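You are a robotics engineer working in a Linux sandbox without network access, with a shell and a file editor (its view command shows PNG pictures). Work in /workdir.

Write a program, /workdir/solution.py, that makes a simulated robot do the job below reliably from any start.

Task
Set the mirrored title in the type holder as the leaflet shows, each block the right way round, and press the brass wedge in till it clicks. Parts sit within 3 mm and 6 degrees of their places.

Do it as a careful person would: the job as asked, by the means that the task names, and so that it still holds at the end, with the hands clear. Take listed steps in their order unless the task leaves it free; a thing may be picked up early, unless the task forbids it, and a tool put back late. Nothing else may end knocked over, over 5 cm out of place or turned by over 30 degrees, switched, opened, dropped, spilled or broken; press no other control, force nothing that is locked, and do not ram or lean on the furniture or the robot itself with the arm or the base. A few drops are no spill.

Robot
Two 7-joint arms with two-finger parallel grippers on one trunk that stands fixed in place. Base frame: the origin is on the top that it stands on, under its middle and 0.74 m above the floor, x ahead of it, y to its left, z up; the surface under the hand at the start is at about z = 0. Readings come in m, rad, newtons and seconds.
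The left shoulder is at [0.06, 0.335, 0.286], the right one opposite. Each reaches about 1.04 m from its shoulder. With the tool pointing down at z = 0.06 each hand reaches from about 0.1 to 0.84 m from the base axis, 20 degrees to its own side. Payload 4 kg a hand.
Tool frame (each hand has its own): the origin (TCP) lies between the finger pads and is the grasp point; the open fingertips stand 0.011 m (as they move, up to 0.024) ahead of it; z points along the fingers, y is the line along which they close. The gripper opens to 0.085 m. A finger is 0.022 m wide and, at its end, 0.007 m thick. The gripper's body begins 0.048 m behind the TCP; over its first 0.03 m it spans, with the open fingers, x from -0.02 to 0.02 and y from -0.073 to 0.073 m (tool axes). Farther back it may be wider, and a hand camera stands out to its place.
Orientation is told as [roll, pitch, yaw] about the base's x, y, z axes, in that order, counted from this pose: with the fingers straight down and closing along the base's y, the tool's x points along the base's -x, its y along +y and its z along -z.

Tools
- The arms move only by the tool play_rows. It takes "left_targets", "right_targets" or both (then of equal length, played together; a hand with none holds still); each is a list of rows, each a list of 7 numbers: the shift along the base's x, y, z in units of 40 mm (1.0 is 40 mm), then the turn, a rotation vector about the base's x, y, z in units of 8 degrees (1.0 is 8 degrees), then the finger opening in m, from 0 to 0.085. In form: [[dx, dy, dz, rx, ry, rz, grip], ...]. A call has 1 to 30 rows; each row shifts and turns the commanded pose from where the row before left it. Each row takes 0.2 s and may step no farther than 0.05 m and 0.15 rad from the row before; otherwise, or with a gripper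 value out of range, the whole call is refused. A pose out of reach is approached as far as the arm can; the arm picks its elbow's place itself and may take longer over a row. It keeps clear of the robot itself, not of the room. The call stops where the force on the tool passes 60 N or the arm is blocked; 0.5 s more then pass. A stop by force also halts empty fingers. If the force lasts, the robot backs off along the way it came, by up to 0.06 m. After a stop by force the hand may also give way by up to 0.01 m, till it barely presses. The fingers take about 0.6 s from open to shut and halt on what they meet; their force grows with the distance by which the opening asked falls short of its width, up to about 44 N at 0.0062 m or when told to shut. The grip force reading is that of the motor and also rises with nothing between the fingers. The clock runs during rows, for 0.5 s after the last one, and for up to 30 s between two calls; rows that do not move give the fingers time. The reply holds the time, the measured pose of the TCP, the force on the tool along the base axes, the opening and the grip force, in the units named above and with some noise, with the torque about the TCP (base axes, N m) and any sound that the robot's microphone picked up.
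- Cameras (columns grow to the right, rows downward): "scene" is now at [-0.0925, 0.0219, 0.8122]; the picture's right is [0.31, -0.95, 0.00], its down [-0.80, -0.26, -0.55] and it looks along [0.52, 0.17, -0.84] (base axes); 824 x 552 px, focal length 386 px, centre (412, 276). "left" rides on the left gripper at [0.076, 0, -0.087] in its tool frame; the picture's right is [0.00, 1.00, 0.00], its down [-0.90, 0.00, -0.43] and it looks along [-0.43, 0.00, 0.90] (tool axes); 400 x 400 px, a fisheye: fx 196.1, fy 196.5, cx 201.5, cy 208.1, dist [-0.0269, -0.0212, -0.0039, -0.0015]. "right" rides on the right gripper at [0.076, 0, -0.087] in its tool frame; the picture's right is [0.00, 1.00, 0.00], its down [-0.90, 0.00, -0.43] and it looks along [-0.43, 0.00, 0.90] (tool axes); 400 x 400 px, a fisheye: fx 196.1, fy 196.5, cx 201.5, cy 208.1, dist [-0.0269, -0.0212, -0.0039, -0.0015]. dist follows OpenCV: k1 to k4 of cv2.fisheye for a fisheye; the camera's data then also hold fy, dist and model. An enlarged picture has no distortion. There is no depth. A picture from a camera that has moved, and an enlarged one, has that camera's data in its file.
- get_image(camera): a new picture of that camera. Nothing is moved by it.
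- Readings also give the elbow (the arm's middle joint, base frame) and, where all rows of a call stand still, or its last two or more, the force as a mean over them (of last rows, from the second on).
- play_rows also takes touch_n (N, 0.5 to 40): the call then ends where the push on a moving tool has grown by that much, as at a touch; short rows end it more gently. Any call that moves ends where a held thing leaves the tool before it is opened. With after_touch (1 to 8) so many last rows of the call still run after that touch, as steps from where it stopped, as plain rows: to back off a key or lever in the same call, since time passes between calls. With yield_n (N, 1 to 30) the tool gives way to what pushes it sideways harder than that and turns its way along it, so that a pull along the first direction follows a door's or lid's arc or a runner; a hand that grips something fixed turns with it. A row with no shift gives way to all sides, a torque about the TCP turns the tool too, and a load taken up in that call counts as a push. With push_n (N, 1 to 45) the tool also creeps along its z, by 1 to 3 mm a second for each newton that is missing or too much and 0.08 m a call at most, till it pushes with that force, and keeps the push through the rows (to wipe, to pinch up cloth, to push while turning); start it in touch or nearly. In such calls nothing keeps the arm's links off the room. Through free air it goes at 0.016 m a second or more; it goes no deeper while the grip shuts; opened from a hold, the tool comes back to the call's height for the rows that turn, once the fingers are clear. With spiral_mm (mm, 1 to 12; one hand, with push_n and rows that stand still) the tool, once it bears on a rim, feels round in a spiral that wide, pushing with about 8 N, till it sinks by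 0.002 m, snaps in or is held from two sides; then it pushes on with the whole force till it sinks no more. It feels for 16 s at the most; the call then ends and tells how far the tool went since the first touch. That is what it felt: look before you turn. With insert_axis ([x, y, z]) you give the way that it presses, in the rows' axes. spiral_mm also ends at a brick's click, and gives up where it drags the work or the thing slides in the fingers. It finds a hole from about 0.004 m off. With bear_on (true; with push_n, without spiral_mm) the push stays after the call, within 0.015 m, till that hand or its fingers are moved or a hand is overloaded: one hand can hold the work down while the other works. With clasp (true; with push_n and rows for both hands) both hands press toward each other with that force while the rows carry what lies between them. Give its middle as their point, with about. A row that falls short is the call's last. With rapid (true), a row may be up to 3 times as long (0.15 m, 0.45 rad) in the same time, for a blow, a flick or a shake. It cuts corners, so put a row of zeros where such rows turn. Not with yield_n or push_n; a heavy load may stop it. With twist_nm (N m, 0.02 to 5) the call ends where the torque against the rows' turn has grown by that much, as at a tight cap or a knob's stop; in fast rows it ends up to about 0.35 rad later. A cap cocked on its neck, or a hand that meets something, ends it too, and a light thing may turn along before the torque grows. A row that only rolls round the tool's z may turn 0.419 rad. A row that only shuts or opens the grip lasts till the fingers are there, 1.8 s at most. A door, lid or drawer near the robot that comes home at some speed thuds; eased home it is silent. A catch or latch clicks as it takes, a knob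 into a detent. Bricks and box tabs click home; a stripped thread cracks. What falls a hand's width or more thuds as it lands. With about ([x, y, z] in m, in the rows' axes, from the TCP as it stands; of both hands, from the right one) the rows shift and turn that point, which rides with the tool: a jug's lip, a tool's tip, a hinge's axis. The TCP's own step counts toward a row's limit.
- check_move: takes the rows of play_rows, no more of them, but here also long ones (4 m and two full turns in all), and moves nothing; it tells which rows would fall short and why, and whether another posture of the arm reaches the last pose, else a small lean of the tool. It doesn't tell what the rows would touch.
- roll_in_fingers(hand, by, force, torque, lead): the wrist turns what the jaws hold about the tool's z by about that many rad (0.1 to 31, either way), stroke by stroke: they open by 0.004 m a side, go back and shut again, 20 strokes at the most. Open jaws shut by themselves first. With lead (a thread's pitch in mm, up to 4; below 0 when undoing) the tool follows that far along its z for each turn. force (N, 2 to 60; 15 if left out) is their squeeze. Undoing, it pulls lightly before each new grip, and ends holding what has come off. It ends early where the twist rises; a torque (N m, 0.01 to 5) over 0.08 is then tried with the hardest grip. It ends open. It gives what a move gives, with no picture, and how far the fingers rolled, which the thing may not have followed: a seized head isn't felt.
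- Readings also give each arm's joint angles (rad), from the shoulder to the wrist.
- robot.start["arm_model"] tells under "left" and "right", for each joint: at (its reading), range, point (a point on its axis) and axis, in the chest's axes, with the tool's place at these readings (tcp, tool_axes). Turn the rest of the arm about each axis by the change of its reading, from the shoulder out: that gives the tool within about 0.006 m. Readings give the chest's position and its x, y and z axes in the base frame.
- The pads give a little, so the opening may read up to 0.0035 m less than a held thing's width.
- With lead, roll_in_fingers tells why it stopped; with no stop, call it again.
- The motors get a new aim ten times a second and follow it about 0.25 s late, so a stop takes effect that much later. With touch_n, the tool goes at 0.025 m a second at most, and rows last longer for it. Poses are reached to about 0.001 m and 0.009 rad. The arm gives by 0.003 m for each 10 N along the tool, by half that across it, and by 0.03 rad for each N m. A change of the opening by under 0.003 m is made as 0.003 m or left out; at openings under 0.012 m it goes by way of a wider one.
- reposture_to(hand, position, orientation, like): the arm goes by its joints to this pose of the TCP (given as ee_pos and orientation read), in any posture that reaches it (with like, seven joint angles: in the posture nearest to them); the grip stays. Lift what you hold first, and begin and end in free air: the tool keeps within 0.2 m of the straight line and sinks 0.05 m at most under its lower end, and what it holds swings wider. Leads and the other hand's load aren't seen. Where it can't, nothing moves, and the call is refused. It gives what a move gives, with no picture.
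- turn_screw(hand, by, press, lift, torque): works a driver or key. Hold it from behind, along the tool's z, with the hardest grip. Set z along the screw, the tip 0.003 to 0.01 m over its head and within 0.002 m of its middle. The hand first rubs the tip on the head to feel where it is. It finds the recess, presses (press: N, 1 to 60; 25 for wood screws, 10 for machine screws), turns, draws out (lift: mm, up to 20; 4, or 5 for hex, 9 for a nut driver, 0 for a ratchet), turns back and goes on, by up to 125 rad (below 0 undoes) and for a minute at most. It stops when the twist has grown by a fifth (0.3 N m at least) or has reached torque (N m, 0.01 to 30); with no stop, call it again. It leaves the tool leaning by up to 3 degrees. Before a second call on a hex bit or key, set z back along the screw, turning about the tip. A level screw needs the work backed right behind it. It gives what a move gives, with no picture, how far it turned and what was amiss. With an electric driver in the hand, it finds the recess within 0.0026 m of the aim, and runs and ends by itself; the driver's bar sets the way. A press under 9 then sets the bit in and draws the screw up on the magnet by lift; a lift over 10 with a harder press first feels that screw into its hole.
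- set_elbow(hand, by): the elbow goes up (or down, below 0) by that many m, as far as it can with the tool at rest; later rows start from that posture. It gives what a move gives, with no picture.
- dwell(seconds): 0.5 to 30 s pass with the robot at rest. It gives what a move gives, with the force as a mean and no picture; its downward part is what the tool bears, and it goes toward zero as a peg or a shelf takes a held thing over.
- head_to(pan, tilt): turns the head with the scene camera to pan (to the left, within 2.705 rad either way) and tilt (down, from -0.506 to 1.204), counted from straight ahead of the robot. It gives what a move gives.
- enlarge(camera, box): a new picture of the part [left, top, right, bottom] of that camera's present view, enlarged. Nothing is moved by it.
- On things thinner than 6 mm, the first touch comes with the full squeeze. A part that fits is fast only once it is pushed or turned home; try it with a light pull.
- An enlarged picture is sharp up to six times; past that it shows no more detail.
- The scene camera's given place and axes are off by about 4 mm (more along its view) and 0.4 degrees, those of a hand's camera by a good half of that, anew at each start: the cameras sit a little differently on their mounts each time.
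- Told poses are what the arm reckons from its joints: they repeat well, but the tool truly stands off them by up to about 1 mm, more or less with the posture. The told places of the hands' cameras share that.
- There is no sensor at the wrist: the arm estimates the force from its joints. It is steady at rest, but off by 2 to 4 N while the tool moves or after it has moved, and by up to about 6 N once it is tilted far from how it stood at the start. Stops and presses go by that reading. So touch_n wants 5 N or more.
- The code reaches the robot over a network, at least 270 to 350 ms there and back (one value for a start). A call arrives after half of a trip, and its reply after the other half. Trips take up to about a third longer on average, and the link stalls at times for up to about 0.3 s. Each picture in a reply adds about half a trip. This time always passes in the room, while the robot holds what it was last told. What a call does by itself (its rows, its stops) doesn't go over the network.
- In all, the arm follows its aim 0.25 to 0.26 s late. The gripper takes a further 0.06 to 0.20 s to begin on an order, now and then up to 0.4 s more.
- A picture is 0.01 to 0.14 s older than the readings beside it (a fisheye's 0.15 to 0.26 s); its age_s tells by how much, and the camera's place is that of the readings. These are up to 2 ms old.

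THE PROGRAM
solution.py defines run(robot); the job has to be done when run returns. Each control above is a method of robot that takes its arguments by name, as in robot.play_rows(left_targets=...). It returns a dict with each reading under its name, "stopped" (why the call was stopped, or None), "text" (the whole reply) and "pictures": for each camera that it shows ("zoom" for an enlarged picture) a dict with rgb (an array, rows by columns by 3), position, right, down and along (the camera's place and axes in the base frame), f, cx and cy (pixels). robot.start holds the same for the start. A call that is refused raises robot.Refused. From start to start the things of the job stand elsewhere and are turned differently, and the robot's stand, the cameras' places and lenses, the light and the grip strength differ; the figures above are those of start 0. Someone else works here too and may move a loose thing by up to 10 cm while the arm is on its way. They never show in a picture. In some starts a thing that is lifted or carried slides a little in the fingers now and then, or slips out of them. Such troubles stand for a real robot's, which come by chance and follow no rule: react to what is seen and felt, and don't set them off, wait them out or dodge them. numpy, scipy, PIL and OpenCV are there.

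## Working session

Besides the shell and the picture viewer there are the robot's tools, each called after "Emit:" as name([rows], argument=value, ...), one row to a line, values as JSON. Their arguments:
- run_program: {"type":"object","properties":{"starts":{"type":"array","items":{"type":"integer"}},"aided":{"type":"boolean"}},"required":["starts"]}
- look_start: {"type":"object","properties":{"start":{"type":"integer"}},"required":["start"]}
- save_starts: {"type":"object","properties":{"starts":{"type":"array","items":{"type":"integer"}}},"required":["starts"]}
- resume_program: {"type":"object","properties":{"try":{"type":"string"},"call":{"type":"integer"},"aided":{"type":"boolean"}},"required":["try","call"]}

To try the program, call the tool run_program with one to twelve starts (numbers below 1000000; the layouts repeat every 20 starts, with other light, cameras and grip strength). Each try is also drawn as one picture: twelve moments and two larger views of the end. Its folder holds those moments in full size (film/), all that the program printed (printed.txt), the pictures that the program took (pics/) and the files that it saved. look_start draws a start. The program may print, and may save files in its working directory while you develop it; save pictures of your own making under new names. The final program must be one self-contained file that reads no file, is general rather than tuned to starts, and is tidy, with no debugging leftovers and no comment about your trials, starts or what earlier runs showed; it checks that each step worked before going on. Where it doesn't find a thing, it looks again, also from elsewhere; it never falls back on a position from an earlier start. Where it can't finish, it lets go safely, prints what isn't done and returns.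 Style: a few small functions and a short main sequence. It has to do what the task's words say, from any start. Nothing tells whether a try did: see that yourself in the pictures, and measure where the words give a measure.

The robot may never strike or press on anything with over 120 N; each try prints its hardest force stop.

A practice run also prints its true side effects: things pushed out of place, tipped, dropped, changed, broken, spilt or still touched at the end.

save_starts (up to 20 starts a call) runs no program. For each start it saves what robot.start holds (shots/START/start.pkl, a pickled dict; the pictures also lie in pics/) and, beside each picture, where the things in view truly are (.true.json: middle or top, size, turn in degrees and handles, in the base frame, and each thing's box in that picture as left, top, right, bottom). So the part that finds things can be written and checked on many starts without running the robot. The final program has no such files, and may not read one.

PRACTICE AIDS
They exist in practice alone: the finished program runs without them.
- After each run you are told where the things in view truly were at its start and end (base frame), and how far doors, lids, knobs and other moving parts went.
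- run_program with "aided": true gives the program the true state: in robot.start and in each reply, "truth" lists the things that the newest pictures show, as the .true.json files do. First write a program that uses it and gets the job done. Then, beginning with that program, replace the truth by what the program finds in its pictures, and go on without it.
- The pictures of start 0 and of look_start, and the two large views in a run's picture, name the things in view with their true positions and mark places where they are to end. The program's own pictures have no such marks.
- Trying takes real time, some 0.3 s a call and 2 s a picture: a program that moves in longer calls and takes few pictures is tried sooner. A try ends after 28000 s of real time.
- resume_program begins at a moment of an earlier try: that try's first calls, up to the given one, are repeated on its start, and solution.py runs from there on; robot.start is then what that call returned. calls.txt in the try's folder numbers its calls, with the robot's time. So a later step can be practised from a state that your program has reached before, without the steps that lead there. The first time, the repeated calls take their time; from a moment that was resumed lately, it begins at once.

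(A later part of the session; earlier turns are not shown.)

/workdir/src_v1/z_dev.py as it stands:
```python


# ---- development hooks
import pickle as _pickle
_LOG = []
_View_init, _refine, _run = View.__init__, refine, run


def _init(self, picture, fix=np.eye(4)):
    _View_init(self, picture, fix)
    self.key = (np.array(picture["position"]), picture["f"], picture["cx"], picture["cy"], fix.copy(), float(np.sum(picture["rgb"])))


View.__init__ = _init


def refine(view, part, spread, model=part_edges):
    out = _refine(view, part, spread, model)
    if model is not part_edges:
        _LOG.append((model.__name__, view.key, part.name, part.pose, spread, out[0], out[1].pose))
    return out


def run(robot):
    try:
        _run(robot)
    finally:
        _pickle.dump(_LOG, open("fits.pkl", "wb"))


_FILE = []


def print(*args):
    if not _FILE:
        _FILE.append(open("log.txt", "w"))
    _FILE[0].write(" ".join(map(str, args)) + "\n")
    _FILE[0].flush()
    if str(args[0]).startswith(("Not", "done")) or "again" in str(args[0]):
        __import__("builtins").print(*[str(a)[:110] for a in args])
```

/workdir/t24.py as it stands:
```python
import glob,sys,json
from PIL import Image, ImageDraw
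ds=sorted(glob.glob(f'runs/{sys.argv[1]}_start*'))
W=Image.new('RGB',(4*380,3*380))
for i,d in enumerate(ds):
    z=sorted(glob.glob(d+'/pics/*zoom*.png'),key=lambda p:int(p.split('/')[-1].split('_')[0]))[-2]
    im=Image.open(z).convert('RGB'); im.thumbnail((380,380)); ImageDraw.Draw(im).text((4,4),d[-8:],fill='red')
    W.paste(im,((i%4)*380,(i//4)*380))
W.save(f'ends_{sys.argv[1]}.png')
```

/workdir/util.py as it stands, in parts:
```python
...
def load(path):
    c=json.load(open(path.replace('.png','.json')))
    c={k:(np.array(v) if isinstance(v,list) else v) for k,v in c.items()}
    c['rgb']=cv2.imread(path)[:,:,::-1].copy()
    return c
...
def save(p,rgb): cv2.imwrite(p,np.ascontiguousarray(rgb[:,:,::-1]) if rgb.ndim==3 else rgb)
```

View /workdir/ends_038.png

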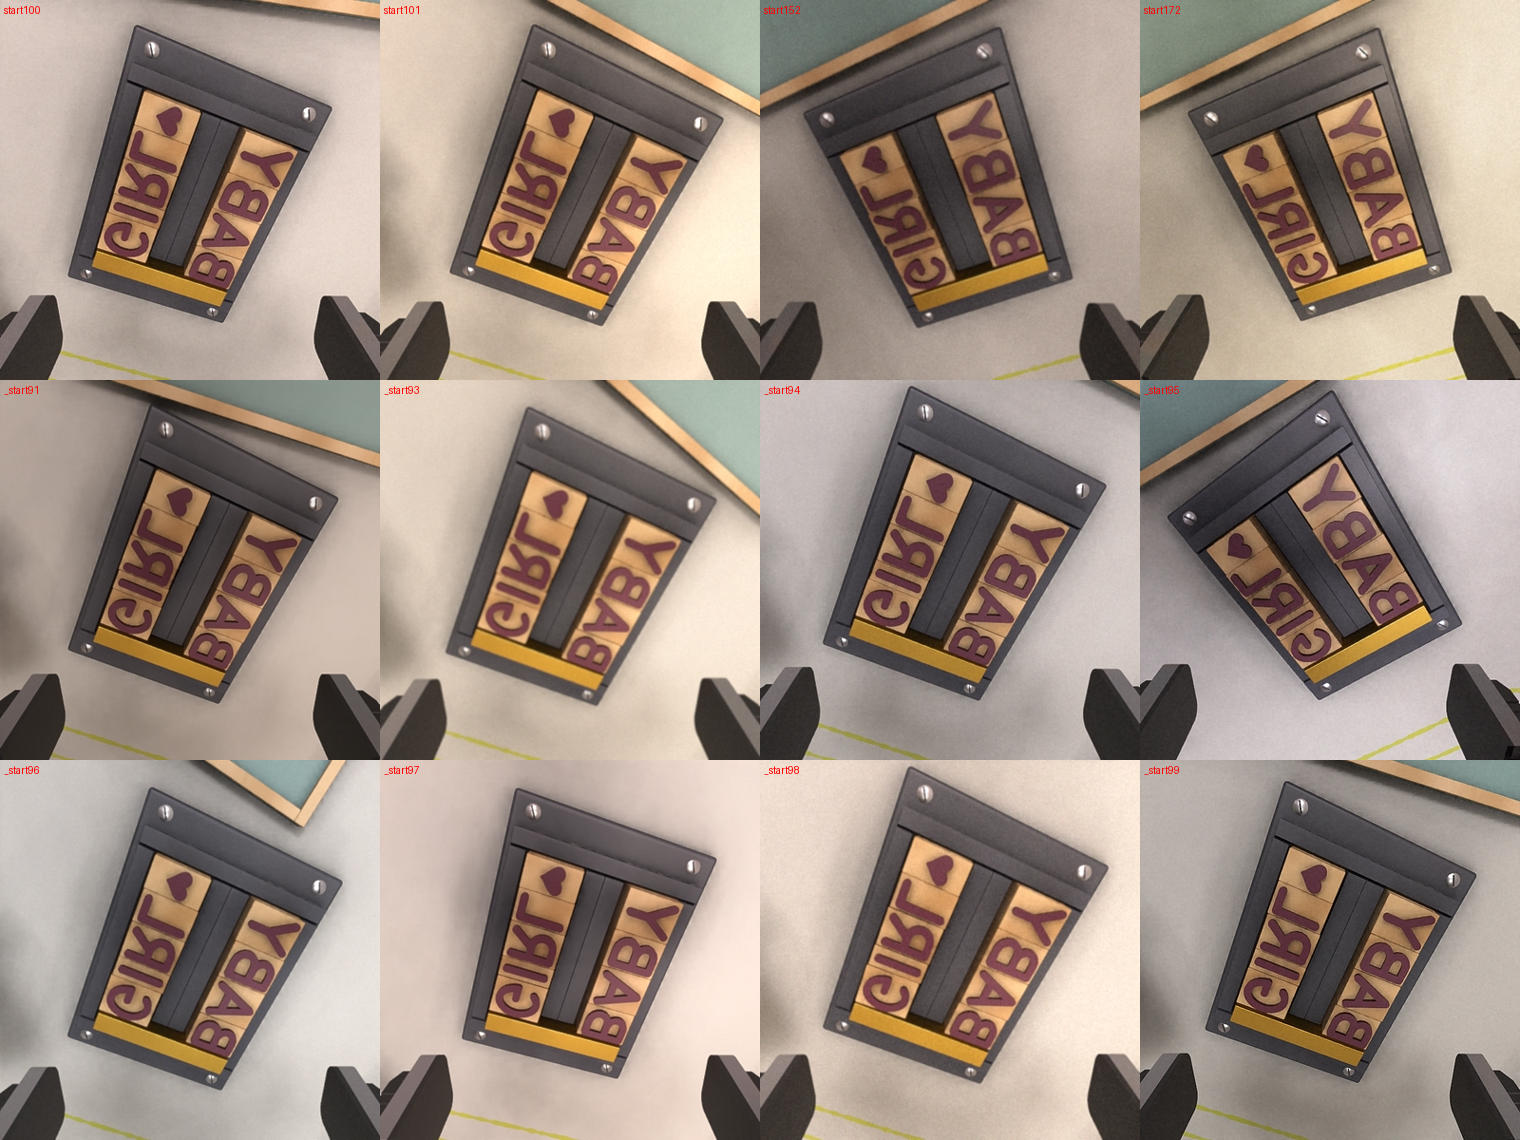

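Emit:
run_program(starts=[102,103,104,105,106,107,108,109,110,192,115,117])

```text
start 102: the program ran to its end; ended at 586 s after 264 calls; force stops 0; side effects: none; picture: runs/039_start102/film.png
truly, at the start (base frame, m): type block middle [0.34, 0.146, 0.018], turned 21.0 degrees; type block middle [0.444, 0.158, 0.018], turned -7.0 degrees; type block middle [0.45, 0.229, 0.018], turned -142.0 degrees; type block middle [0.32, 0.203, 0.018], turned -142.0 degrees; type block middle [0.406, 0.191, 0.018], turned -136.0 degrees; type block middle [0.313, 0.372, 0.012], turned -112.0 degrees; type block middle [0.365, 0.24, 0.018], turned 41.0 degrees; type block middle [0.403, 0.105, 0.018], turned -139.0 degrees; type block middle [0.561, 0.135, 0.012], turned 141.0 degrees; locking wedge middle [0.319, 0.118, 0.017], turned -140.0 degrees; type board middle [0.391, 0.178, 0.005], turned -140.0 degrees; leaflet middle [0.349, -0.264, 0.133], turned -135.0 degrees; leaflet middle [0.653, 0.04, 0.133], turned -135.0 degrees; tie ribbon middle [0.119, -0.113, 0.001]
truly, at the end (base frame, m): type block middle [0.286, 0.02, 0.02], turned -135.0 degrees; type block middle [0.237, -0.029, 0.02], turned -135.0 degrees; type block middle [0.253, -0.012, 0.02], turned -135.0 degrees; type block middle [0.27, 0.004, 0.02], turned -135.0 degrees; type block middle [0.249, 0.061, 0.02], turned -135.0 degrees; type block middle [0.237, 0.049, 0.02], turned -135.0 degrees; type block middle [0.223, 0.035, 0.02], turned -135.0 degrees; type block middle [0.211, 0.023, 0.02], turned -135.0 degrees; type block middle [0.199, 0.011, 0.02], turned -135.0 degrees; locking wedge middle [0.204, -0.023, 0.019], turned -135.0 degrees; leaflet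 middle [0.349, -0.264, 0.133], turned -135.0 degrees
done

start 103: the program ran to its end; ended at 705 s after 303 calls; force stops 0; side effects: none; picture: runs/039_start103/film.png
truly, at the start (base frame, m): type block middle [0.355, 0.055, 0.018], turned 47.0 degrees; type block middle [0.442, 0.049, 0.018], turned -140.0 degrees; type block middle [0.439, 0.135, 0.018], turned -138.0 degrees; type block middle [0.28, 0.096, 0.018], turned 138.0 degrees; type block middle [0.397, 0.095, 0.018], turned -132.0 degrees; type block middle [0.266, 0.358, 0.012], turned -121.0 degrees; type block middle [0.353, 0.141, 0.018], turned 45.0 degrees; type block middle [0.4, 0.009, 0.018], turned -135.0 degrees; type block middle [0.464, 0.253, 0.012], turned -148.0 degrees; locking wedge middle [0.315, 0.016, 0.017], turned -136.0 degrees; leaflet middle [0.582, -0.031, 0.133], turned -135.0 degrees; type board middle [0.383, 0.081, 0.005], turned -136.0 degrees; leaflet middle [0.278, -0.335, 0.133], turned -135.0 degrees
truly, at the end (base frame, m): type block middle [0.215, -0.05, 0.02], turned -135.0 degrees; type block middle [0.166, -0.099, 0.02], turned -135.0 degrees; type block middle [0.182, -0.083, 0.02], turned -135.0 degrees; type block middle [0.199, -0.066, 0.02], turned -135.0 degrees; type block middle [0.178, -0.009, 0.02], turned -135.0 degrees; type block middle [0.166, -0.022, 0.02], turned -135.0 degrees; type block middle [0.152, -0.036, 0.02], turned -135.0 degrees; type block middle [0.14, -0.048, 0.02], turned 46.0 degrees; type block middle [0.127, -0.06, 0.02], turned -134.0 degrees; locking wedge middle [0.133, -0.093, 0.019], turned -135.0 degrees; leaflet middle [0.278, -0.335, 0.133], turned -135.0 degrees
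done

start 104: the program ran to its end; ended at 744 s after 325 calls; force stops 0; side effects: none; picture: runs/039_start104/film.png
truly, at the start (base frame, m): type block middle [0.37, 0.076, 0.018], turned 27.0 degrees; type block middle [0.47, 0.086, 0.018], turned -138.0 degrees; type block middle [0.465, 0.172, 0.018], turned -136.0 degrees; type block middle [0.338, 0.134, 0.018], turned -136.0 degrees; type block middle [0.407, 0.141, 0.018], turned 47.0 degrees; type block middle [0.372, 0.285, 0.012], turned -39.0 degrees; type block middle [0.378, 0.199, 0.018], turned -78.0 degrees; type block middle [0.429, 0.044, 0.018], turned -133.0 degrees; type block middle [0.55, 0.226, 0.012], turned 169.0 degrees; locking wedge middle [0.344, 0.049, 0.017], turned -134.0 degrees; leaflet middle [0.618, 0.004, 0.133], turned -135.0 degrees; type board middle [0.41, 0.116, 0.005], turned -134.0 degrees; leaflet middle [0.314, -0.3, 0.133], turned -135.0 degrees
truly, at the end (base frame, m): type block middle [0.25, -0.015, 0.02], turned -135.0 degrees; type block middle [0.201, -0.064, 0.02], turned -135.0 degrees; type block middle [0.218, -0.048, 0.02], turned -135.0 degrees; type block middle [0.235, -0.031, 0.02], turned -135.0 degrees; type block middle [0.214, 0.026, 0.02], turned -135.0 degrees; type block middle [0.201, 0.014, 0.02], turned -135.0 degrees; type block middle [0.188, 0.0, 0.02], turned -135.0 degrees; type block middle [0.176, -0.012, 0.02], turned 45.0 degrees; type block middle [0.163, -0.024, 0.02], turned -135.0 degrees; locking wedge middle [0.168, -0.058, 0.019], turned -135.0 degrees; leaflet middle [0.314, -0.3, 0.133], turned -135.0 degrees
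there is no room for the fingers round Y; trying again
there is no room for the fingers round Y; trying again
done

start 105: the program ran to its end; ended at 466 s after 221 calls; force stops 0; side effects: none; picture: runs/039_start105/film.png
truly, at the start (base frame, m): type block middle [0.302, 0.081, 0.018], turned -26.0 degrees; type block middle [0.408, 0.079, 0.018], turned -114.0 degrees; type block middle [0.375, 0.157, 0.018], turned -129.0 degrees; type block middle [0.253, 0.104, 0.018], turned -129.0 degrees; type block middle [0.34, 0.111, 0.018], turned -123.0 degrees; type block middle [0.271, 0.28, 0.012], turned -94.0 degrees; type block middle [0.289, 0.15, 0.018], turned 54.0 degrees; type block middle [0.355, 0.026, 0.018], turned -126.0 degrees; type block middle [0.512, 0.159, 0.012], turned -114.0 degrees; locking wedge middle [0.271, 0.021, 0.017], turned -127.0 degrees; leaflet middle [0.582, -0.02, 0.133], turned -135.0 degrees; type board middle [0.327, 0.095, 0.005], turned -127.0 degrees; leaflet middle [0.278, -0.335, 0.133], turned -135.0 degrees
truly, at the end (base frame, m): type block middle [0.215, -0.051, 0.02], turned -135.0 degrees; type block middle [0.166, -0.099, 0.02], turned -135.0 degrees; type block middle [0.183, -0.083, 0.02], turned -135.0 degrees; type block middle [0.199, -0.066, 0.02], turned -135.0 degrees; type block middle [0.178, -0.009, 0.02], turned -135.0 degrees; type block middle [0.166, -0.022, 0.02], turned -135.0 degrees; type block middle [0.152, -0.036, 0.02], turned -135.0 degrees; type block middle [0.14, -0.047, 0.02], turned 45.0 degrees; type block middle [0.128, -0.06, 0.02], turned -135.0 degrees; locking wedge middle [0.133, -0.093, 0.019], turned -135.0 degrees; leaflet middle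 [0.278, -0.335, 0.133], turned -135.0 degrees
done

start 106: the program ran to its end; ended at 607 s after 277 calls; force stops 0; side effects: none; picture: runs/039_start106/film.png
truly, at the start (base frame, m): type block middle [0.263, 0.105, 0.018], turned 63.0 degrees; type block middle [0.347, 0.124, 0.018], turned -124.0 degrees; type block middle [0.32, 0.206, 0.018], turned -122.0 degrees; type block middle [0.207, 0.137, 0.018], turned -122.0 degrees; type block middle [0.292, 0.156, 0.018], turned -116.0 degrees; type block middle [0.504, 0.19, 0.012], turned 4.0 degrees; type block middle [0.236, 0.187, 0.018], turned 61.0 degrees; type block middle [0.319, 0.073, 0.018], turned -119.0 degrees; type block middle [0.367, -0.024, 0.012], turned 157.0 degrees; locking wedge middle [0.235, 0.056, 0.017], turned -120.0 degrees; leaflet middle [0.582, -0.031, 0.133], turned -135.0 degrees; type board middle [0.282, 0.138, 0.005], turned -120.0 degrees; leaflet middle [0.278, -0.335, 0.133], turned -135.0 degrees
truly, at the end (base frame, m): type block middle [0.215, -0.05, 0.02], turned -135.0 degrees; type block middle [0.166, -0.099, 0.02], turned -135.0 degrees; type block middle [0.182, -0.083, 0.02], turned -135.0 degrees; type block middle [0.199, -0.066, 0.02], turned -135.0 degrees; type block middle [0.178, -0.009, 0.02], turned -135.0 degrees; type block middle [0.166, -0.021, 0.02], turned -135.0 degrees; type block middle [0.152, -0.035, 0.02], turned -135.0 degrees; type block middle [0.14, -0.047, 0.02], turned 45.0 degrees; type block middle [0.128, -0.06, 0.02], turned -136.0 degrees; locking wedge middle [0.124, -0.083, 0.024], turned -135.0 degrees; leaflet middle [0.278, -0.335, 0.133], turned -135.0 degrees
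stopped in row 4 (right hand): the held thing left the tool; the commanded pose is now the measured one; trying again
Not finished: the wedge did not click

start 107: the program ran to its end; ended at 655 s after 291 calls; force stops 0; side effects: none; picture: runs/039_start107/film.png
truly, at the start (base frame, m): type block middle [0.383, 0.108, 0.018], turned 93.0 degrees; type block middle [0.456, 0.145, 0.018], turned -134.0 degrees; type block middle [0.444, 0.231, 0.018], turned -132.0 degrees; type block middle [0.36, 0.174, 0.018], turned -104.0 degrees; type block middle [0.407, 0.186, 0.018], turned -126.0 degrees; type block middle [0.418, 0.29, 0.018], turned 43.0 degrees; type block middle [0.358, 0.228, 0.018], turned 51.0 degrees; type block middle [0.425, 0.071, 0.018], turned -52.0 degrees; type block middle [0.528, 0.312, 0.012], turned 49.0 degrees; locking wedge middle [0.333, 0.099, 0.017], turned -130.0 degrees; type board middle [0.394, 0.171, 0.005], turned -130.0 degrees; leaflet middle [0.649, 0.054, 0.133], turned -132.0 degrees; leaflet middle [0.349, -0.264, 0.133], turned -135.0 degrees; tie ribbon middle [0.119, -0.113, 0.001]
truly, at the end (base frame, m): type block middle [0.286, 0.021, 0.02], turned -135.0 degrees; type block middle [0.236, -0.028, 0.02], turned -135.0 degrees; type block middle [0.253, -0.012, 0.02], turned -135.0 degrees; type block middle [0.27, 0.005, 0.02], turned -135.0 degrees; type block middle [0.249, 0.062, 0.02], turned -135.0 degrees; type block middle [0.236, 0.049, 0.02], turned -135.0 degrees; type block middle [0.223, 0.035, 0.02], turned -135.0 degrees; type block middle [0.211, 0.024, 0.02], turned -135.0 degrees; type block middle [0.198, 0.011, 0.02], turned -135.0 degrees; locking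 wedge middle [0.204, -0.023, 0.019], turned -135.0 degrees; leaflet middle [0.349, -0.264, 0.133], turned -135.0 degrees
done

start 108: the program ran to its end; ended at 674 s after 293 calls; force stops 0; side effects: none; picture: runs/039_start108/film.png
truly, at the start (base frame, m): type block middle [0.275, 0.095, 0.018], turned 37.0 degrees; type block middle [0.364, 0.054, 0.018], turned 124.0 degrees; type block middle [0.371, 0.161, 0.018], turned -148.0 degrees; type block middle [0.257, 0.158, 0.018], turned -151.0 degrees; type block middle [0.323, 0.128, 0.018], turned -142.0 degrees; type block middle [0.503, 0.186, 0.012], turned -139.0 degrees; type block middle [0.287, 0.181, 0.018], turned 35.0 degrees; type block middle [0.301, 0.047, 0.018], turned 136.0 degrees; type block middle [0.517, 0.095, 0.012], turned -85.0 degrees; locking wedge middle [0.229, 0.064, 0.017], turned -146.0 degrees; leaflet middle [0.582, -0.031, 0.133], turned -135.0 degrees; type board middle [0.307, 0.117, 0.005], turned -146.0 degrees; leaflet middle [0.278, -0.335, 0.133], turned -135.0 degrees
truly, at the end (base frame, m): type block middle [0.215, -0.051, 0.02], turned -135.0 degrees; type block middle [0.166, -0.099, 0.02], turned -135.0 degrees; type block middle [0.182, -0.083, 0.02], turned -135.0 degrees; type block middle [0.199, -0.066, 0.02], turned -135.0 degrees; type block middle [0.178, -0.009, 0.02], turned -135.0 degrees; type block middle [0.166, -0.022, 0.02], turned -135.0 degrees; type block middle [0.152, -0.035, 0.02], turned -135.0 degrees; type block middle [0.14, -0.047, 0.02], turned 45.0 degrees; type block middle [0.127, -0.06, 0.02], turned -135.0 degrees; locking wedge middle [0.133, -0.093, 0.019], turned -135.0 degrees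; leaflet middle [0.278, -0.335, 0.133], turned -135.0 degrees
G is no longer where it was; trying again
done

start 109: the program ran to its end; ended at 895 s after 391 calls; force stops 0; side effects: none; picture: runs/039_start109/film.png
truly, at the start (base frame, m): type block middle [0.338, 0.25, 0.018], turned 52.0 degrees; type block middle [0.424, 0.252, 0.018], turned -135.0 degrees; type block middle [0.414, 0.338, 0.018], turned -133.0 degrees; type block middle [0.276, 0.297, 0.018], turned 42.0 degrees; type block middle [0.376, 0.294, 0.018], turned -127.0 degrees; type block middle [0.379, 0.398, 0.018], turned 60.0 degrees; type block middle [0.327, 0.336, 0.018], turned 50.0 degrees; type block middle [0.39, 0.189, 0.018], turned 48.0 degrees; type block middle [0.588, 0.252, 0.012], turned 134.0 degrees; locking wedge middle [0.301, 0.208, 0.017], turned -131.0 degrees; leaflet middle [0.653, 0.04, 0.133], turned -135.0 degrees; type board middle [0.363, 0.279, 0.005], turned -131.0 degrees; leaflet middle [0.349, -0.264, 0.133], turned -135.0 degrees; tie ribbon middle [0.119, -0.113, 0.001]
truly, at the end (base frame, m): type block middle [0.286, 0.021, 0.02], turned -135.0 degrees; type block middle [0.27, 0.004, 0.02], turned -135.0 degrees; type block middle [0.253, -0.012, 0.02], turned -135.0 degrees; type block middle [0.237, -0.029, 0.02], turned -135.0 degrees; type block middle [0.249, 0.061, 0.02], turned -135.0 degrees; type block middle [0.236, 0.049, 0.02], turned -135.0 degrees; type block middle [0.223, 0.035, 0.02], turned -135.0 degrees; type block middle [0.211, 0.024, 0.02], turned 45.0 degrees; type block middle [0.198, 0.011, 0.02], turned -135.0 degrees; locking wedge middle [0.204, -0.023, 0.019], turned -135.0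 degrees; leaflet middle [0.349, -0.264, 0.133], turned -135.0 degrees
stopped in row 5 (left hand): the held thing left the tool; the commanded pose is now the measured one; trying again
done

start 110: the program ran to its end; ended at 658 s after 288 calls; force stops 0; side effects: none; picture: runs/039_start110/film.png
truly, at the start (base frame, m): type block middle [0.287, 0.093, 0.018], turned 51.0 degrees; type block middle [0.376, 0.079, 0.018], turned 69.0 degrees; type block middle [0.367, 0.164, 0.018], turned -172.0 degrees; type block middle [0.24, 0.136, 0.018], turned -134.0 degrees; type block middle [0.326, 0.136, 0.018], turned -128.0 degrees; type block middle [0.413, 0.307, 0.012], turned -113.0 degrees; type block middle [0.279, 0.179, 0.018], turned 49.0 degrees; type block middle [0.335, 0.05, 0.018], turned -131.0 degrees; type block middle [0.477, 0.203, 0.012], turned -48.0 degrees; locking wedge middle [0.25, 0.052, 0.017], turned -132.0 degrees; leaflet middle [0.582, -0.031, 0.133], turned -135.0 degrees; type board middle [0.313, 0.122, 0.005], turned -132.0 degrees; leaflet middle [0.278, -0.335, 0.133], turned -135.0 degrees
truly, at the end (base frame, m): type block middle [0.215, -0.05, 0.02], turned -135.0 degrees; type block middle [0.165, -0.099, 0.02], turned -135.0 degrees; type block middle [0.182, -0.083, 0.02], turned -135.0 degrees; type block middle [0.199, -0.066, 0.02], turned -135.0 degrees; type block middle [0.178, -0.009, 0.02], turned -135.0 degrees; type block middle [0.166, -0.022, 0.02], turned -135.0 degrees; type block middle [0.152, -0.035, 0.02], turned -135.0 degrees; type block middle [0.14, -0.047, 0.02], turned 45.0 degrees; type block middle [0.127, -0.06, 0.02], turned -135.0 degrees; locking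 wedge middle [0.133, -0.093, 0.019], turned -135.0 degrees; leaflet middle [0.278, -0.335, 0.133], turned -135.0 degrees
stopped in row 5 (left hand): the held thing left the tool; the commanded pose is now the measured one; trying again
done

start 192: the program ran to its end; ended at 1743 s after 729 calls; force stops 0; side effects: none; picture: runs/039_start192/film.png
truly, at the start (base frame, m): type block middle [0.239, 0.353, 0.018], turned 94.0 degrees; type block middle [0.302, 0.412, 0.018], turned -93.0 degrees; type block middle [0.237, 0.469, 0.018], turned -91.0 degrees; type block middle [0.175, 0.352, 0.018], turned -91.0 degrees; type block middle [0.217, 0.407, 0.018], turned 15.0 degrees; type block middle [0.15, 0.597, 0.012], turned -90.0 degrees; type block middle [0.174, 0.41, 0.018], turned 92.0 degrees; type block middle [0.317, 0.324, 0.018], turned 145.0 degrees; type block middle [0.379, 0.418, 0.012], turned 86.0 degrees; locking wedge middle [0.24, 0.297, 0.017], turned -89.0 degrees; leaflet middle [0.534, 0.49, 0.133], turned -90.0 degrees; leaflet middle [0.534, 0.06, 0.133], turned -90.0 degrees; tie ribbon middle [0.264, 0.005, 0.001]; type board middle [0.238, 0.391, 0.005], turned -89.0 degrees
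truly, at the end (base frame, m): type block middle [0.288, 0.217, 0.02], turned -90.0 degrees; type block middle [0.287, 0.147, 0.02], turned -90.0 degrees; type block middle [0.288, 0.17, 0.02], turned -90.0 degrees; type block middle [0.287, 0.194, 0.02], turned -90.0 degrees; type block middle [0.232, 0.22, 0.02], turned -90.0 degrees; type block middle [0.233, 0.202, 0.02], turned -90.0 degrees; type block middle [0.232, 0.183, 0.02], turned -90.0 degrees; type block middle [0.232, 0.166, 0.02], turned 90.0 degrees; type block middle [0.233, 0.148, 0.02], turned -90.0 degrees; locking wedge middle [0.26, 0.128, 0.019], turned -90.0 degrees; type board middle [0.238, 0.391, 0.005], turned -89.0 degrees
the fingers did not get hold of Y; trying again
stopped in row 4 (right hand): the held thing left the tool; the commanded pose is now the measured one; trying again
stopped in row 13 (left hand): the held thing left the tool; the commanded pose is now the measured one; trying again
done

start 115: the program ran to its end; ended at 650 s after 307 calls; force stops 0; side effects: none; picture: runs/039_start115/film.png
truly, at the start (base frame, m): type block middle [0.233, 0.16, 0.018], turned 86.0 degrees; type block middle [0.304, 0.21, 0.018], turned -101.0 degrees; type block middle [0.273, 0.255, 0.018], turned 165.0 degrees; type block middle [0.187, 0.168, 0.018], turned -125.0 degrees; type block middle [0.24, 0.217, 0.018], turned -93.0 degrees; type block middle [0.156, 0.401, 0.012], turned 100.0 degrees; type block middle [0.177, 0.225, 0.018], turned 84.0 degrees; type block middle [0.297, 0.152, 0.018], turned -96.0 degrees; type block middle [0.296, 0.39, 0.012], turned 136.0 degrees; locking wedge middle [0.227, 0.104, 0.017], turned -97.0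 degrees; leaflet middle [0.534, 0.29, 0.133], turned -90.0 degrees; leaflet middle [0.534, -0.14, 0.133], turned -90.0 degrees; type board middle [0.238, 0.197, 0.005], turned -97.0 degrees; tie ribbon middle [0.264, -0.195, 0.001]
truly, at the end (base frame, m): type block middle [0.288, 0.017, 0.02], turned -90.0 degrees; type block middle [0.288, -0.053, 0.02], turned -90.0 degrees; type block middle [0.287, -0.029, 0.02], turned -90.0 degrees; type block middle [0.287, -0.006, 0.02], turned -90.0 degrees; type block middle [0.232, 0.02, 0.02], turned -90.0 degrees; type block middle [0.232, 0.002, 0.02], turned -90.0 degrees; type block middle [0.232, -0.017, 0.02], turned -90.0 degrees; type block middle [0.233, -0.034, 0.02], turned 90.0 degrees; type block middle [0.232, -0.052, 0.02], turned -90.0 degrees; locking wedge middle [0.26, -0.072, 0.019], turned -90.0 degrees
done

start 117: the program ran to its end; ended at 733 s after 310 calls; force stops 0; side effects: none; picture: runs/039_start117/film.png
truly, at the start (base frame, m): type block middle [0.414, 0.172, 0.018], turned 50.0 degrees; type block middle [0.507, 0.157, 0.018], turned 151.0 degrees; type block middle [0.493, 0.258, 0.018], turned -135.0 degrees; type block middle [0.339, 0.2, 0.018], turned -101.0 degrees; type block middle [0.468, 0.198, 0.018], turned -62.0 degrees; type block middle [0.323, 0.375, 0.012], turned 49.0 degrees; type block middle [0.413, 0.266, 0.018], turned 94.0 degrees; type block middle [0.461, 0.093, 0.018], turned -20.0 degrees; type block middle [0.54, 0.215, 0.018], turned -130.0 degrees; locking wedge middle [0.376, 0.131, 0.017], turned -133.0 degrees; leaflet middle [0.652, 0.054, 0.133], turned -136.0 degrees; leaflet middle [0.349, -0.264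, 0.133], turned -135.0 degrees; type board middle [0.44, 0.2, 0.005], turned -133.0 degrees; tie ribbon middle [0.119, -0.113, 0.001]
truly, at the end (base frame, m): type block middle [0.285, 0.021, 0.02], turned -135.0 degrees; type block middle [0.236, -0.029, 0.02], turned -135.0 degrees; type block middle [0.253, -0.012, 0.02], turned -135.0 degrees; type block middle [0.27, 0.005, 0.02], turned -135.0 degrees; type block middle [0.249, 0.061, 0.02], turned -135.0 degrees; type block middle [0.236, 0.049, 0.02], turned -135.0 degrees; type block middle [0.223, 0.035, 0.02], turned -135.0 degrees; type block middle [0.211, 0.024, 0.02], turned -135.0 degrees; type block middle [0.198, 0.011, 0.02], turned -135.0 degrees; locking wedge middle [0.204, -0.023, 0.019], turned -135.0 degrees; leaflet middle [0.349, -0.264, 0.133], turned -135.0 degrees
done
```

```bash
cd /workdir && python3 t24.py 039; cat > t25.py <<'E'
# leaflet's title panel in every layout, rectified from the head's picture with parked arms
import glob,json,numpy as np,cv2
from PIL import Image, ImageDraw
seen={}
for d in sorted(glob.glob('runs/03[89]_start*')):
    s=int(d.split('start')[1]); seen.setdefault(s%20,d)
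W=Image.new('RGB',(5*300,4*260))
for k,d in sorted(seen.items()):
    t=json.load(open(f'shots/{k}/pics/000_scene.true.json'))
    t=t if isinstance(t,list) else t.get('things',t)
    p=sorted(glob.glob(d+'/pics/*_scene.png'),key=lambda p:int(p.split('/')[-1].split('_')[0]))
    p=[q for q in p][2 if len(p)>2 else -1]
    c=json.load(open(p.replace('.png','.json')))
    L=max([x for x in t if x['name']=='leaflet'],key=lambda x:x['centre'][1])
    v=np.array(L['centre'])-c['position']; v[2]-=.05
    u=c['cx']+c['f']*v@c['right']/(v@c['along']); w=c['cy']+c['f']*v@c['down']/(v@c['along'])
    im=Image.open(p).convert('RGB').crop((int(u-100),int(w-75),int(u+80),int(w+81))).resize((300,260),Image.LANCZOS)
    ImageDraw.Draw(im).text((4,4),str(k),fill='red'); W.paste(im,((k%5)*300,(k//5)*260))
W.save('leaflets_all.png')
E
python3 t25.py
```

```text
(no output)
```

```bash
cd /workdir; cat runs/039_start106/printed.txt; tail -62 runs/039_start106/calls.txt | tr '\n' ';'; echo; ls runs/039_start106/pics | grep png | sort -n | tail -30 | tr '\n' ' '; echo; cat dbg.py; cat dev.sh
```

```text
stopped in row 4 (right hand): the held thing left the tool; the commanded pose is now the measured one; trying again
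Not finished: the wedge did not click
216 458.9 s play_rows;217 459.3 s enlarge;218 463.9 s play_rows;219 464.3 s enlarge;220 468.9 s play_rows;221 470.3 s play_rows;222 470.8 s enlarge;223 476.4 s check_move;224 481.3 s play_rows;225 484.4 s play_rows;226 484.9 s enlarge;227 486.8 s play_rows;228 488.9 s play_rows;229 490.9 s play_rows;230 492.6 s play_rows;231 495.3 s play_rows;232 495.6 s enlarge;233 497.4 s play_rows;234 501.0 s play_rows;235 502.8 s play_rows;236 504.5 s play_rows;237 504.8 s enlarge;238 506.2 s play_rows;239 506.5 s check_move;240 508.5 s play_rows;241 508.8 s enlarge;242 513.4 s play_rows;243 513.7 s enlarge;244 518.3 s play_rows;245 518.7 s enlarge;246 524.4 s check_move;247 529.2 s play_rows;248 532.9 s play_rows;249 533.2 s enlarge;250 537.8 s play_rows;251 538.2 s enlarge;252 542.9 s play_rows;253 543.2 s enlarge;254 549.4 s check_move;255 552.1 s play_rows;256 553.7 s play_rows;257 557.3 s play_rows;258 559.0 s play_rows;259 559.3 s check_move;260 564.1 s play_rows;261 566.4 s play_rows;262 568.1 s play_rows;263 571.4 s play_rows;264 573.0 s play_rows;265 573.3 s check_move;266 578.2 s play_rows;267 580.5 s play_rows;268 582.1 s play_rows;269 586.5 s play_rows;270 588.1 s play_rows;271 588.5 s check_move;272 593.3 s play_rows;273 595.6 s play_rows;274 597.2 s play_rows;275 601.2 s play_rows;276 602.9 s play_rows;277 607.3 s play_rows;
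154_zoom.png 161_zoom.png 164_zoom.png 172_zoom.png 179_zoom.png 184_zoom.png 194_zoom.png 197_zoom.png 199_zoom.png 203_zoom.png 210_zoom.png 217_zoom.png 221_zoom.png 229_zoom.png 235_zoom.png 239_zoom.png 245_zoom.png 252_zoom.png 256_zoom.png 258_zoom.png 261_zoom.png 266_zoom.png 272_zoom.png 278_zoom.png 282_zoom.png 284_zoom.png 286_zoom.png 291_zoom.png 293_zoom.png 295_zoom.png 
import glob, json, numpy as np, cv2, util
from lib import *
import lib
from sheet import sheet
np.set_printoptions(suppress=True,precision=2,linewidth=200)
NAMES=['Y','B','A','B','heart','L','R','I','G']
def truth(start):
    t=json.load(open(f'/workdir/shots/{start%20}/pics/000_scene.true.json'))['things']
    return parts_of(t)
def parts_of(t):
    out=[]; W={v:k for k,v in WIDTHS.items()}
    for x in t:
        if x['name']=='type block': out.append(Part(W[round(x['size'][0]*1000)],pose(x['centre'][0]*1000,x['centre'][1]*1000,x['foot_top_z'][0]*1000,x['yaw'])))
        if x['name']=='locking wedge': out.append(Part('wedge',pose(x['centre'][0]*1000,x['centre'][1]*1000,x['foot_top_z'][0]*1000,x['yaw']+90)))
    return out
def six(f):
    e=Rotation.from_matrix(f[:3,:3]).as_euler('xyz',degrees=True)
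    return np.r_[f[:3,3],e[::-1]]
def overlay(view,edges,frame,img=None,k=2,reach=.8):
    if img is None: img=cv2.resize(np.uint8(np.clip(view.rgb*1.3,0,255)),None,fx=k,fy=k,interpolation=cv2.INTER_CUBIC)
    pts,across,found,real=trace_edges(view,edges,frame,reach)
    px=view.pixels(frame,pts)
    slack = max(1, .35 * view.focal / distance(frame, view.pose))
    ok=real&(abs(((px-found)*across).sum(1))<slack)
    for p,o in zip(px,ok):
        cv2.circle(img,tuple(np.int32(np.round(((p+.5)*k-.5)*16))),16,(0,255,0) if o else (255,0,0),-1,cv2.LINE_AA,4)
    return img
def zooms(run):
    return [util.load(f) for f in sorted(glob.glob(f'/workdir/runs/{run}/pics/*zoom.png'))]
import pickle
def fits(run):
    pics={}
    for f in sorted(glob.glob(f'/workdir/runs/{run}/pics/*zoom.json')):
        c=json.load(open(f)); pics[f]=np.r_[np.array(c['position'])*1000,c['f'],c['cx'],c['cy']]
    out=[]
    for model,key,name,p0,spread,score,p1 in pickle.load(open(f'/workdir/runs/{run}/fits.pkl','rb')):
        k=np.r_[key[0]*1000,key[1:4]]
        c=sorted(pics,key=lambda f:np.abs(pics[f]-k).sum())[:6]
        f=min(c,key=lambda f:abs(float(util.load(f.replace('.json','.png'))['rgb'].sum())-key[5]))
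        out.append(dict(model=model,view=View({**util.load(f.replace('.json','.png')),'position':key[0]},key[4]),name=name,p0=p0,p1=p1,score=score,spread=spread,fix=key[4],file=f))
    return out
def topples(run):
    out=pickle.load(open(f'/workdir/runs/{run}/topple.pkl','rb'))
    for o in out:
        vs=[]
        for d in o['views']:
            v=View.__new__(View); v.__dict__.update(d); v.rgb=np.float32(v.rgb); vs.append(v)
        o['views']=vs; o['loose']=[Part(*p) for p in o['loose']]
    return out
#!/bin/bash
cd /workdir; ./build.sh; (cat lib.py src/z_dev.py; echo "${1}") > solution.py; python -c "import solution"
```

View /workdir/leaflets_all.png

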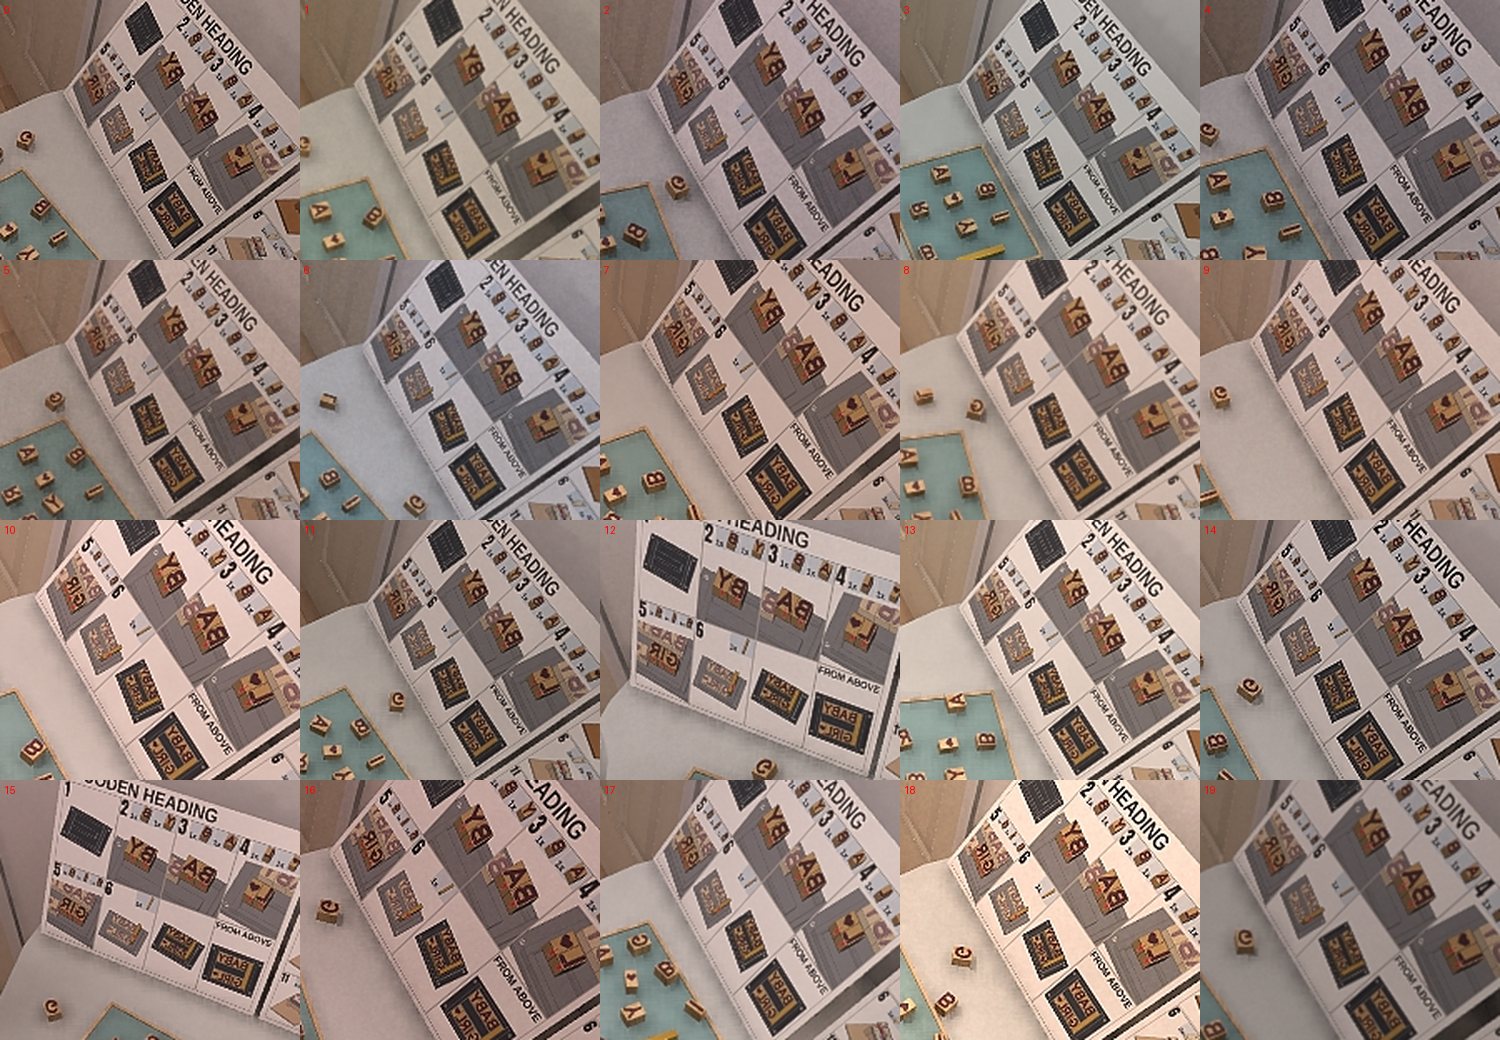

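```bash
cd /workdir && python3 - <<'E'
from PIL import Image, ImageDraw
ids=[261,266,272,278,282,284,286,291,293,295]
W=Image.new('RGB',(4*390,3*390))
for i,k in enumerate(ids):
    im=Image.open(f'runs/039_start106/pics/{k}_zoom.png').convert('RGB'); im.thumbnail((390,390)); ImageDraw.Draw(im).text((4,4),str(k),fill='red')
    W.paste(im,((i%4)*390,(i//4)*390))
W.save('w106.png')
E
cat src/z_dev.py
```

```text
# ---- development hooks
import builtins as _b, pickle as _pickle, time as _time
CHAOS = {}
_LOG, _FILE, _STRAYS, _STATE = [], [], [], {"carry": 0}


def log(*args):
    if not _FILE:
        _FILE.append(open("log.txt", "w"))
    _FILE[0].write(f"{_STATE.get('t', 0):6.0f} " + " ".join(map(str, args)) + "\n")
    _FILE[0].flush()


def print(*args):
    log(*args)
    _b.print(*[str(a)[:90] for a in args])


def _six(f):
    return np.round(np.r_[f[:3, 3], Rotation.from_matrix(f[:3, :3]).as_euler("xyz", degrees=True)[::-1]], 1).tolist()


def _wrap(owner, name):
    def deco(new):
        old = owner[name] if isinstance(owner, dict) else getattr(owner, name)
        f = lambda *a, **k: new(old, *a, **k)
        owner.__setitem__(name, f) if isinstance(owner, dict) else setattr(owner, name, f)
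    return deco


@_wrap(View, "__init__")
def _(old, self, picture, fix=np.eye(4), gains=1):
    old(self, picture, fix, gains)
    self.key = (np.array(picture["position"]), picture["f"], picture["cx"], picture["cy"], fix.copy(), float(np.sum(picture["rgb"])))


@_wrap(Arm, "note")
def _(old, self, reply):
    old(self, reply)
    _STATE["t"] = reply["time_s"]
    out = self.elbow @ self.outward(self.hand)
    if out > 150:
        log("   elbow out", self.side, round(out), _six(self.hand))
    if "blocked" in str(reply["stopped"]):
        print("BLOCKED", reply["stopped"][28:])


@_wrap(globals(), "refine")
def _(old, views, part, spread, model=part_edges):
    out = old(views, part, spread, model)
    if model is not part_edges:
        _LOG.append((model.__name__, views[0].key, part.name, part.pose, spread, out[0], out[1].pose))
    _STATE["fit"] = out
    return out


@_wrap(globals(), "is_seated")
def _(old, views, part):
    ok = old(views, part)
    log("   seated", part.name, ok, [(round(float(x[5]), 2), _six(inv(part.pose) @ x[6])[:4]) for x in _LOG[len(_LOG) - len(views):]])
    return ok


@_wrap(globals(), "measure_grip")
def _(old, arm, name, grip):
    try:
        return old(arm, name, grip)
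    finally:
        best = max(_LOG[-5:], key=lambda x: x[5])
        log("   grip", name, round(best[5], 2), _six(inv(arm.hand @ inv(grip)) @ best[6]))


@_wrap(globals(), "calibrate")
def _(old, views, holder, spread):
    out = old(views, holder, spread)
    log("calibrate", _six(out[0]), _six(out[1]))
    return out


@_wrap(Arm, "play")
def _(old, self, poses, **options):
    reply = old(self, poses, **options)
    if not options and distance(self.hand, poses[-1]) > 5:
        log("   short", self.side, _six(self.hand), _six(poses[-1]), reply["text"][-200:].replace("\n", " "))
    return reply


@_wrap(Arm, "feel")
def _(old, self, goal, force=6, step=2):
    reply = old(self, goal, force, step)
    log("   feel", force, np.round((self.hand - goal)[:3, 3], 1).tolist(), str(reply["stopped"])[:30], "SNAP" * ("snap" in reply["text"]))
    return reply


@_wrap(Bench, "plan")
def _(old, self, parts, slot):
    t = _time.process_time()
    move = old(self, parts, slot)
    _STATE["move"] = move
    log("PLAN", slot.name, move.arm.side, move.kind, span(slot.name, move.grip), _six(move.part.pose), "->", _six(move.target), "leans",
        round(lean_of(move.part.pose @ move.grip)), round(lean_of(move.target @ move.grip)), "cpu", round(_time.process_time() - t))
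    return move


@_wrap(globals(), "look_before_taking")
def _(old, bench, move):
    part = old(bench, move)
    log("   hover", _six(inv(move.part.pose) @ part.pose))
    return part


@_wrap(globals(), "spot_lumps")
def _(old, views, name, place, known):
    out = old(views, name, place, known)
    log("   lumps", name, np.round(place[:2, 3]).tolist(), [np.round(l[:3, 3]).tolist() for l in out])
    truth = _STATE["robot"].get_image(camera="right").get("truth") if _STATE["aided"] else None
    _STRAYS.append(dict(name=name, place=place, views=[{**v.__dict__, "rgb": np.uint8(np.minimum(v.rgb + .5, 255))} for v in views], truth=truth, loose=[tuple(p) for p in known]))
    return out


@_wrap(globals(), "fit_lump")
def _(old, views, name, lump):
    out = old(views, name, lump)
    log("   stray", name, [(_six(p.pose), round(np.mean([support(v, partial(part_edges, name), p.pose) for v in views]), 2)) for p in out[:1]])
    return out


@_wrap(Arm, "move")
def _(old, self, goal):
    name = _STATE["move"].part.name if "move" in _STATE else None
    plan = CHAOS.get(name)
    if plan and self.holds() and distance(self.aim, goal) > 60:
        tilt = plan.pop(0)
        if tilt is not None:
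            rng = np.random.default_rng(int(abs(self.hand[0, 3]) * 1e4))
            poses = self.route([goal])
            k = int(len(poses) * rng.uniform(.1, .8))
            if tilt:
                drops = [raised(poses[k], 12) @ (pose(roll=t) if name == "wedge" else pose(pitch=t)) for t in (tilt, -tilt, tilt / 2, -tilt / 2, 0)]
                old(self, next(d for d in drops if self.reaches(d) and self.can_pass(d)))
                poses, k = [self.aim] * 4, 0
            opening = self.opening
            if k:
                self.play(poses[:k])
            self.opening = 60
            self.play(poses[k:k + 3] + [poses[min(k + 2, len(poses) - 1)]])
            old(self, raised(self.aim, 15))
            self.set_opening(opening)
            raise Trouble(f"CHAOS drop of {name}")
    return old(self, goal)


@_wrap(globals(), "set_part")
def _(old, bench, slot):
    if slot.name == "wedge" and CHAOS.pop("spread", None):
        for part in bench.seated[3], bench.seated[2], bench.seated[8]:
            shove(Move("drag", bench.setter, part, pose(0, 0, 23, 180), part.pose @ pose(9)))
            bench.setter.rise()
    return old(bench, slot)


@_wrap(globals(), "close_rows")
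def _(old, bench):
    log("CLOSE ROWS")
    return old(bench)


@_wrap(globals(), "run")
def _(old, robot):
    _STATE.update(robot=robot, aided="truth" in robot.start)
    for side in "left", "right":
        if side not in robot.start["pictures"]:
            robot.start["pictures"][side] = robot.get_image(camera=side)["pictures"][side]
    try:
        old(robot)
    finally:
        _pickle.dump(_LOG, open("fits.pkl", "wb"))
        _pickle.dump(_STRAYS, open("topple.pkl", "wb"))


@_wrap(globals(), "fill")
def _(old, bench, wanted):
    count = CHAOS.pop("seated", 0)
    if count:
        bench.seated = [Part(slot.name, bench.holder @ slot.pose) for slot in wanted[:count]]
    return old(bench, wanted)
```

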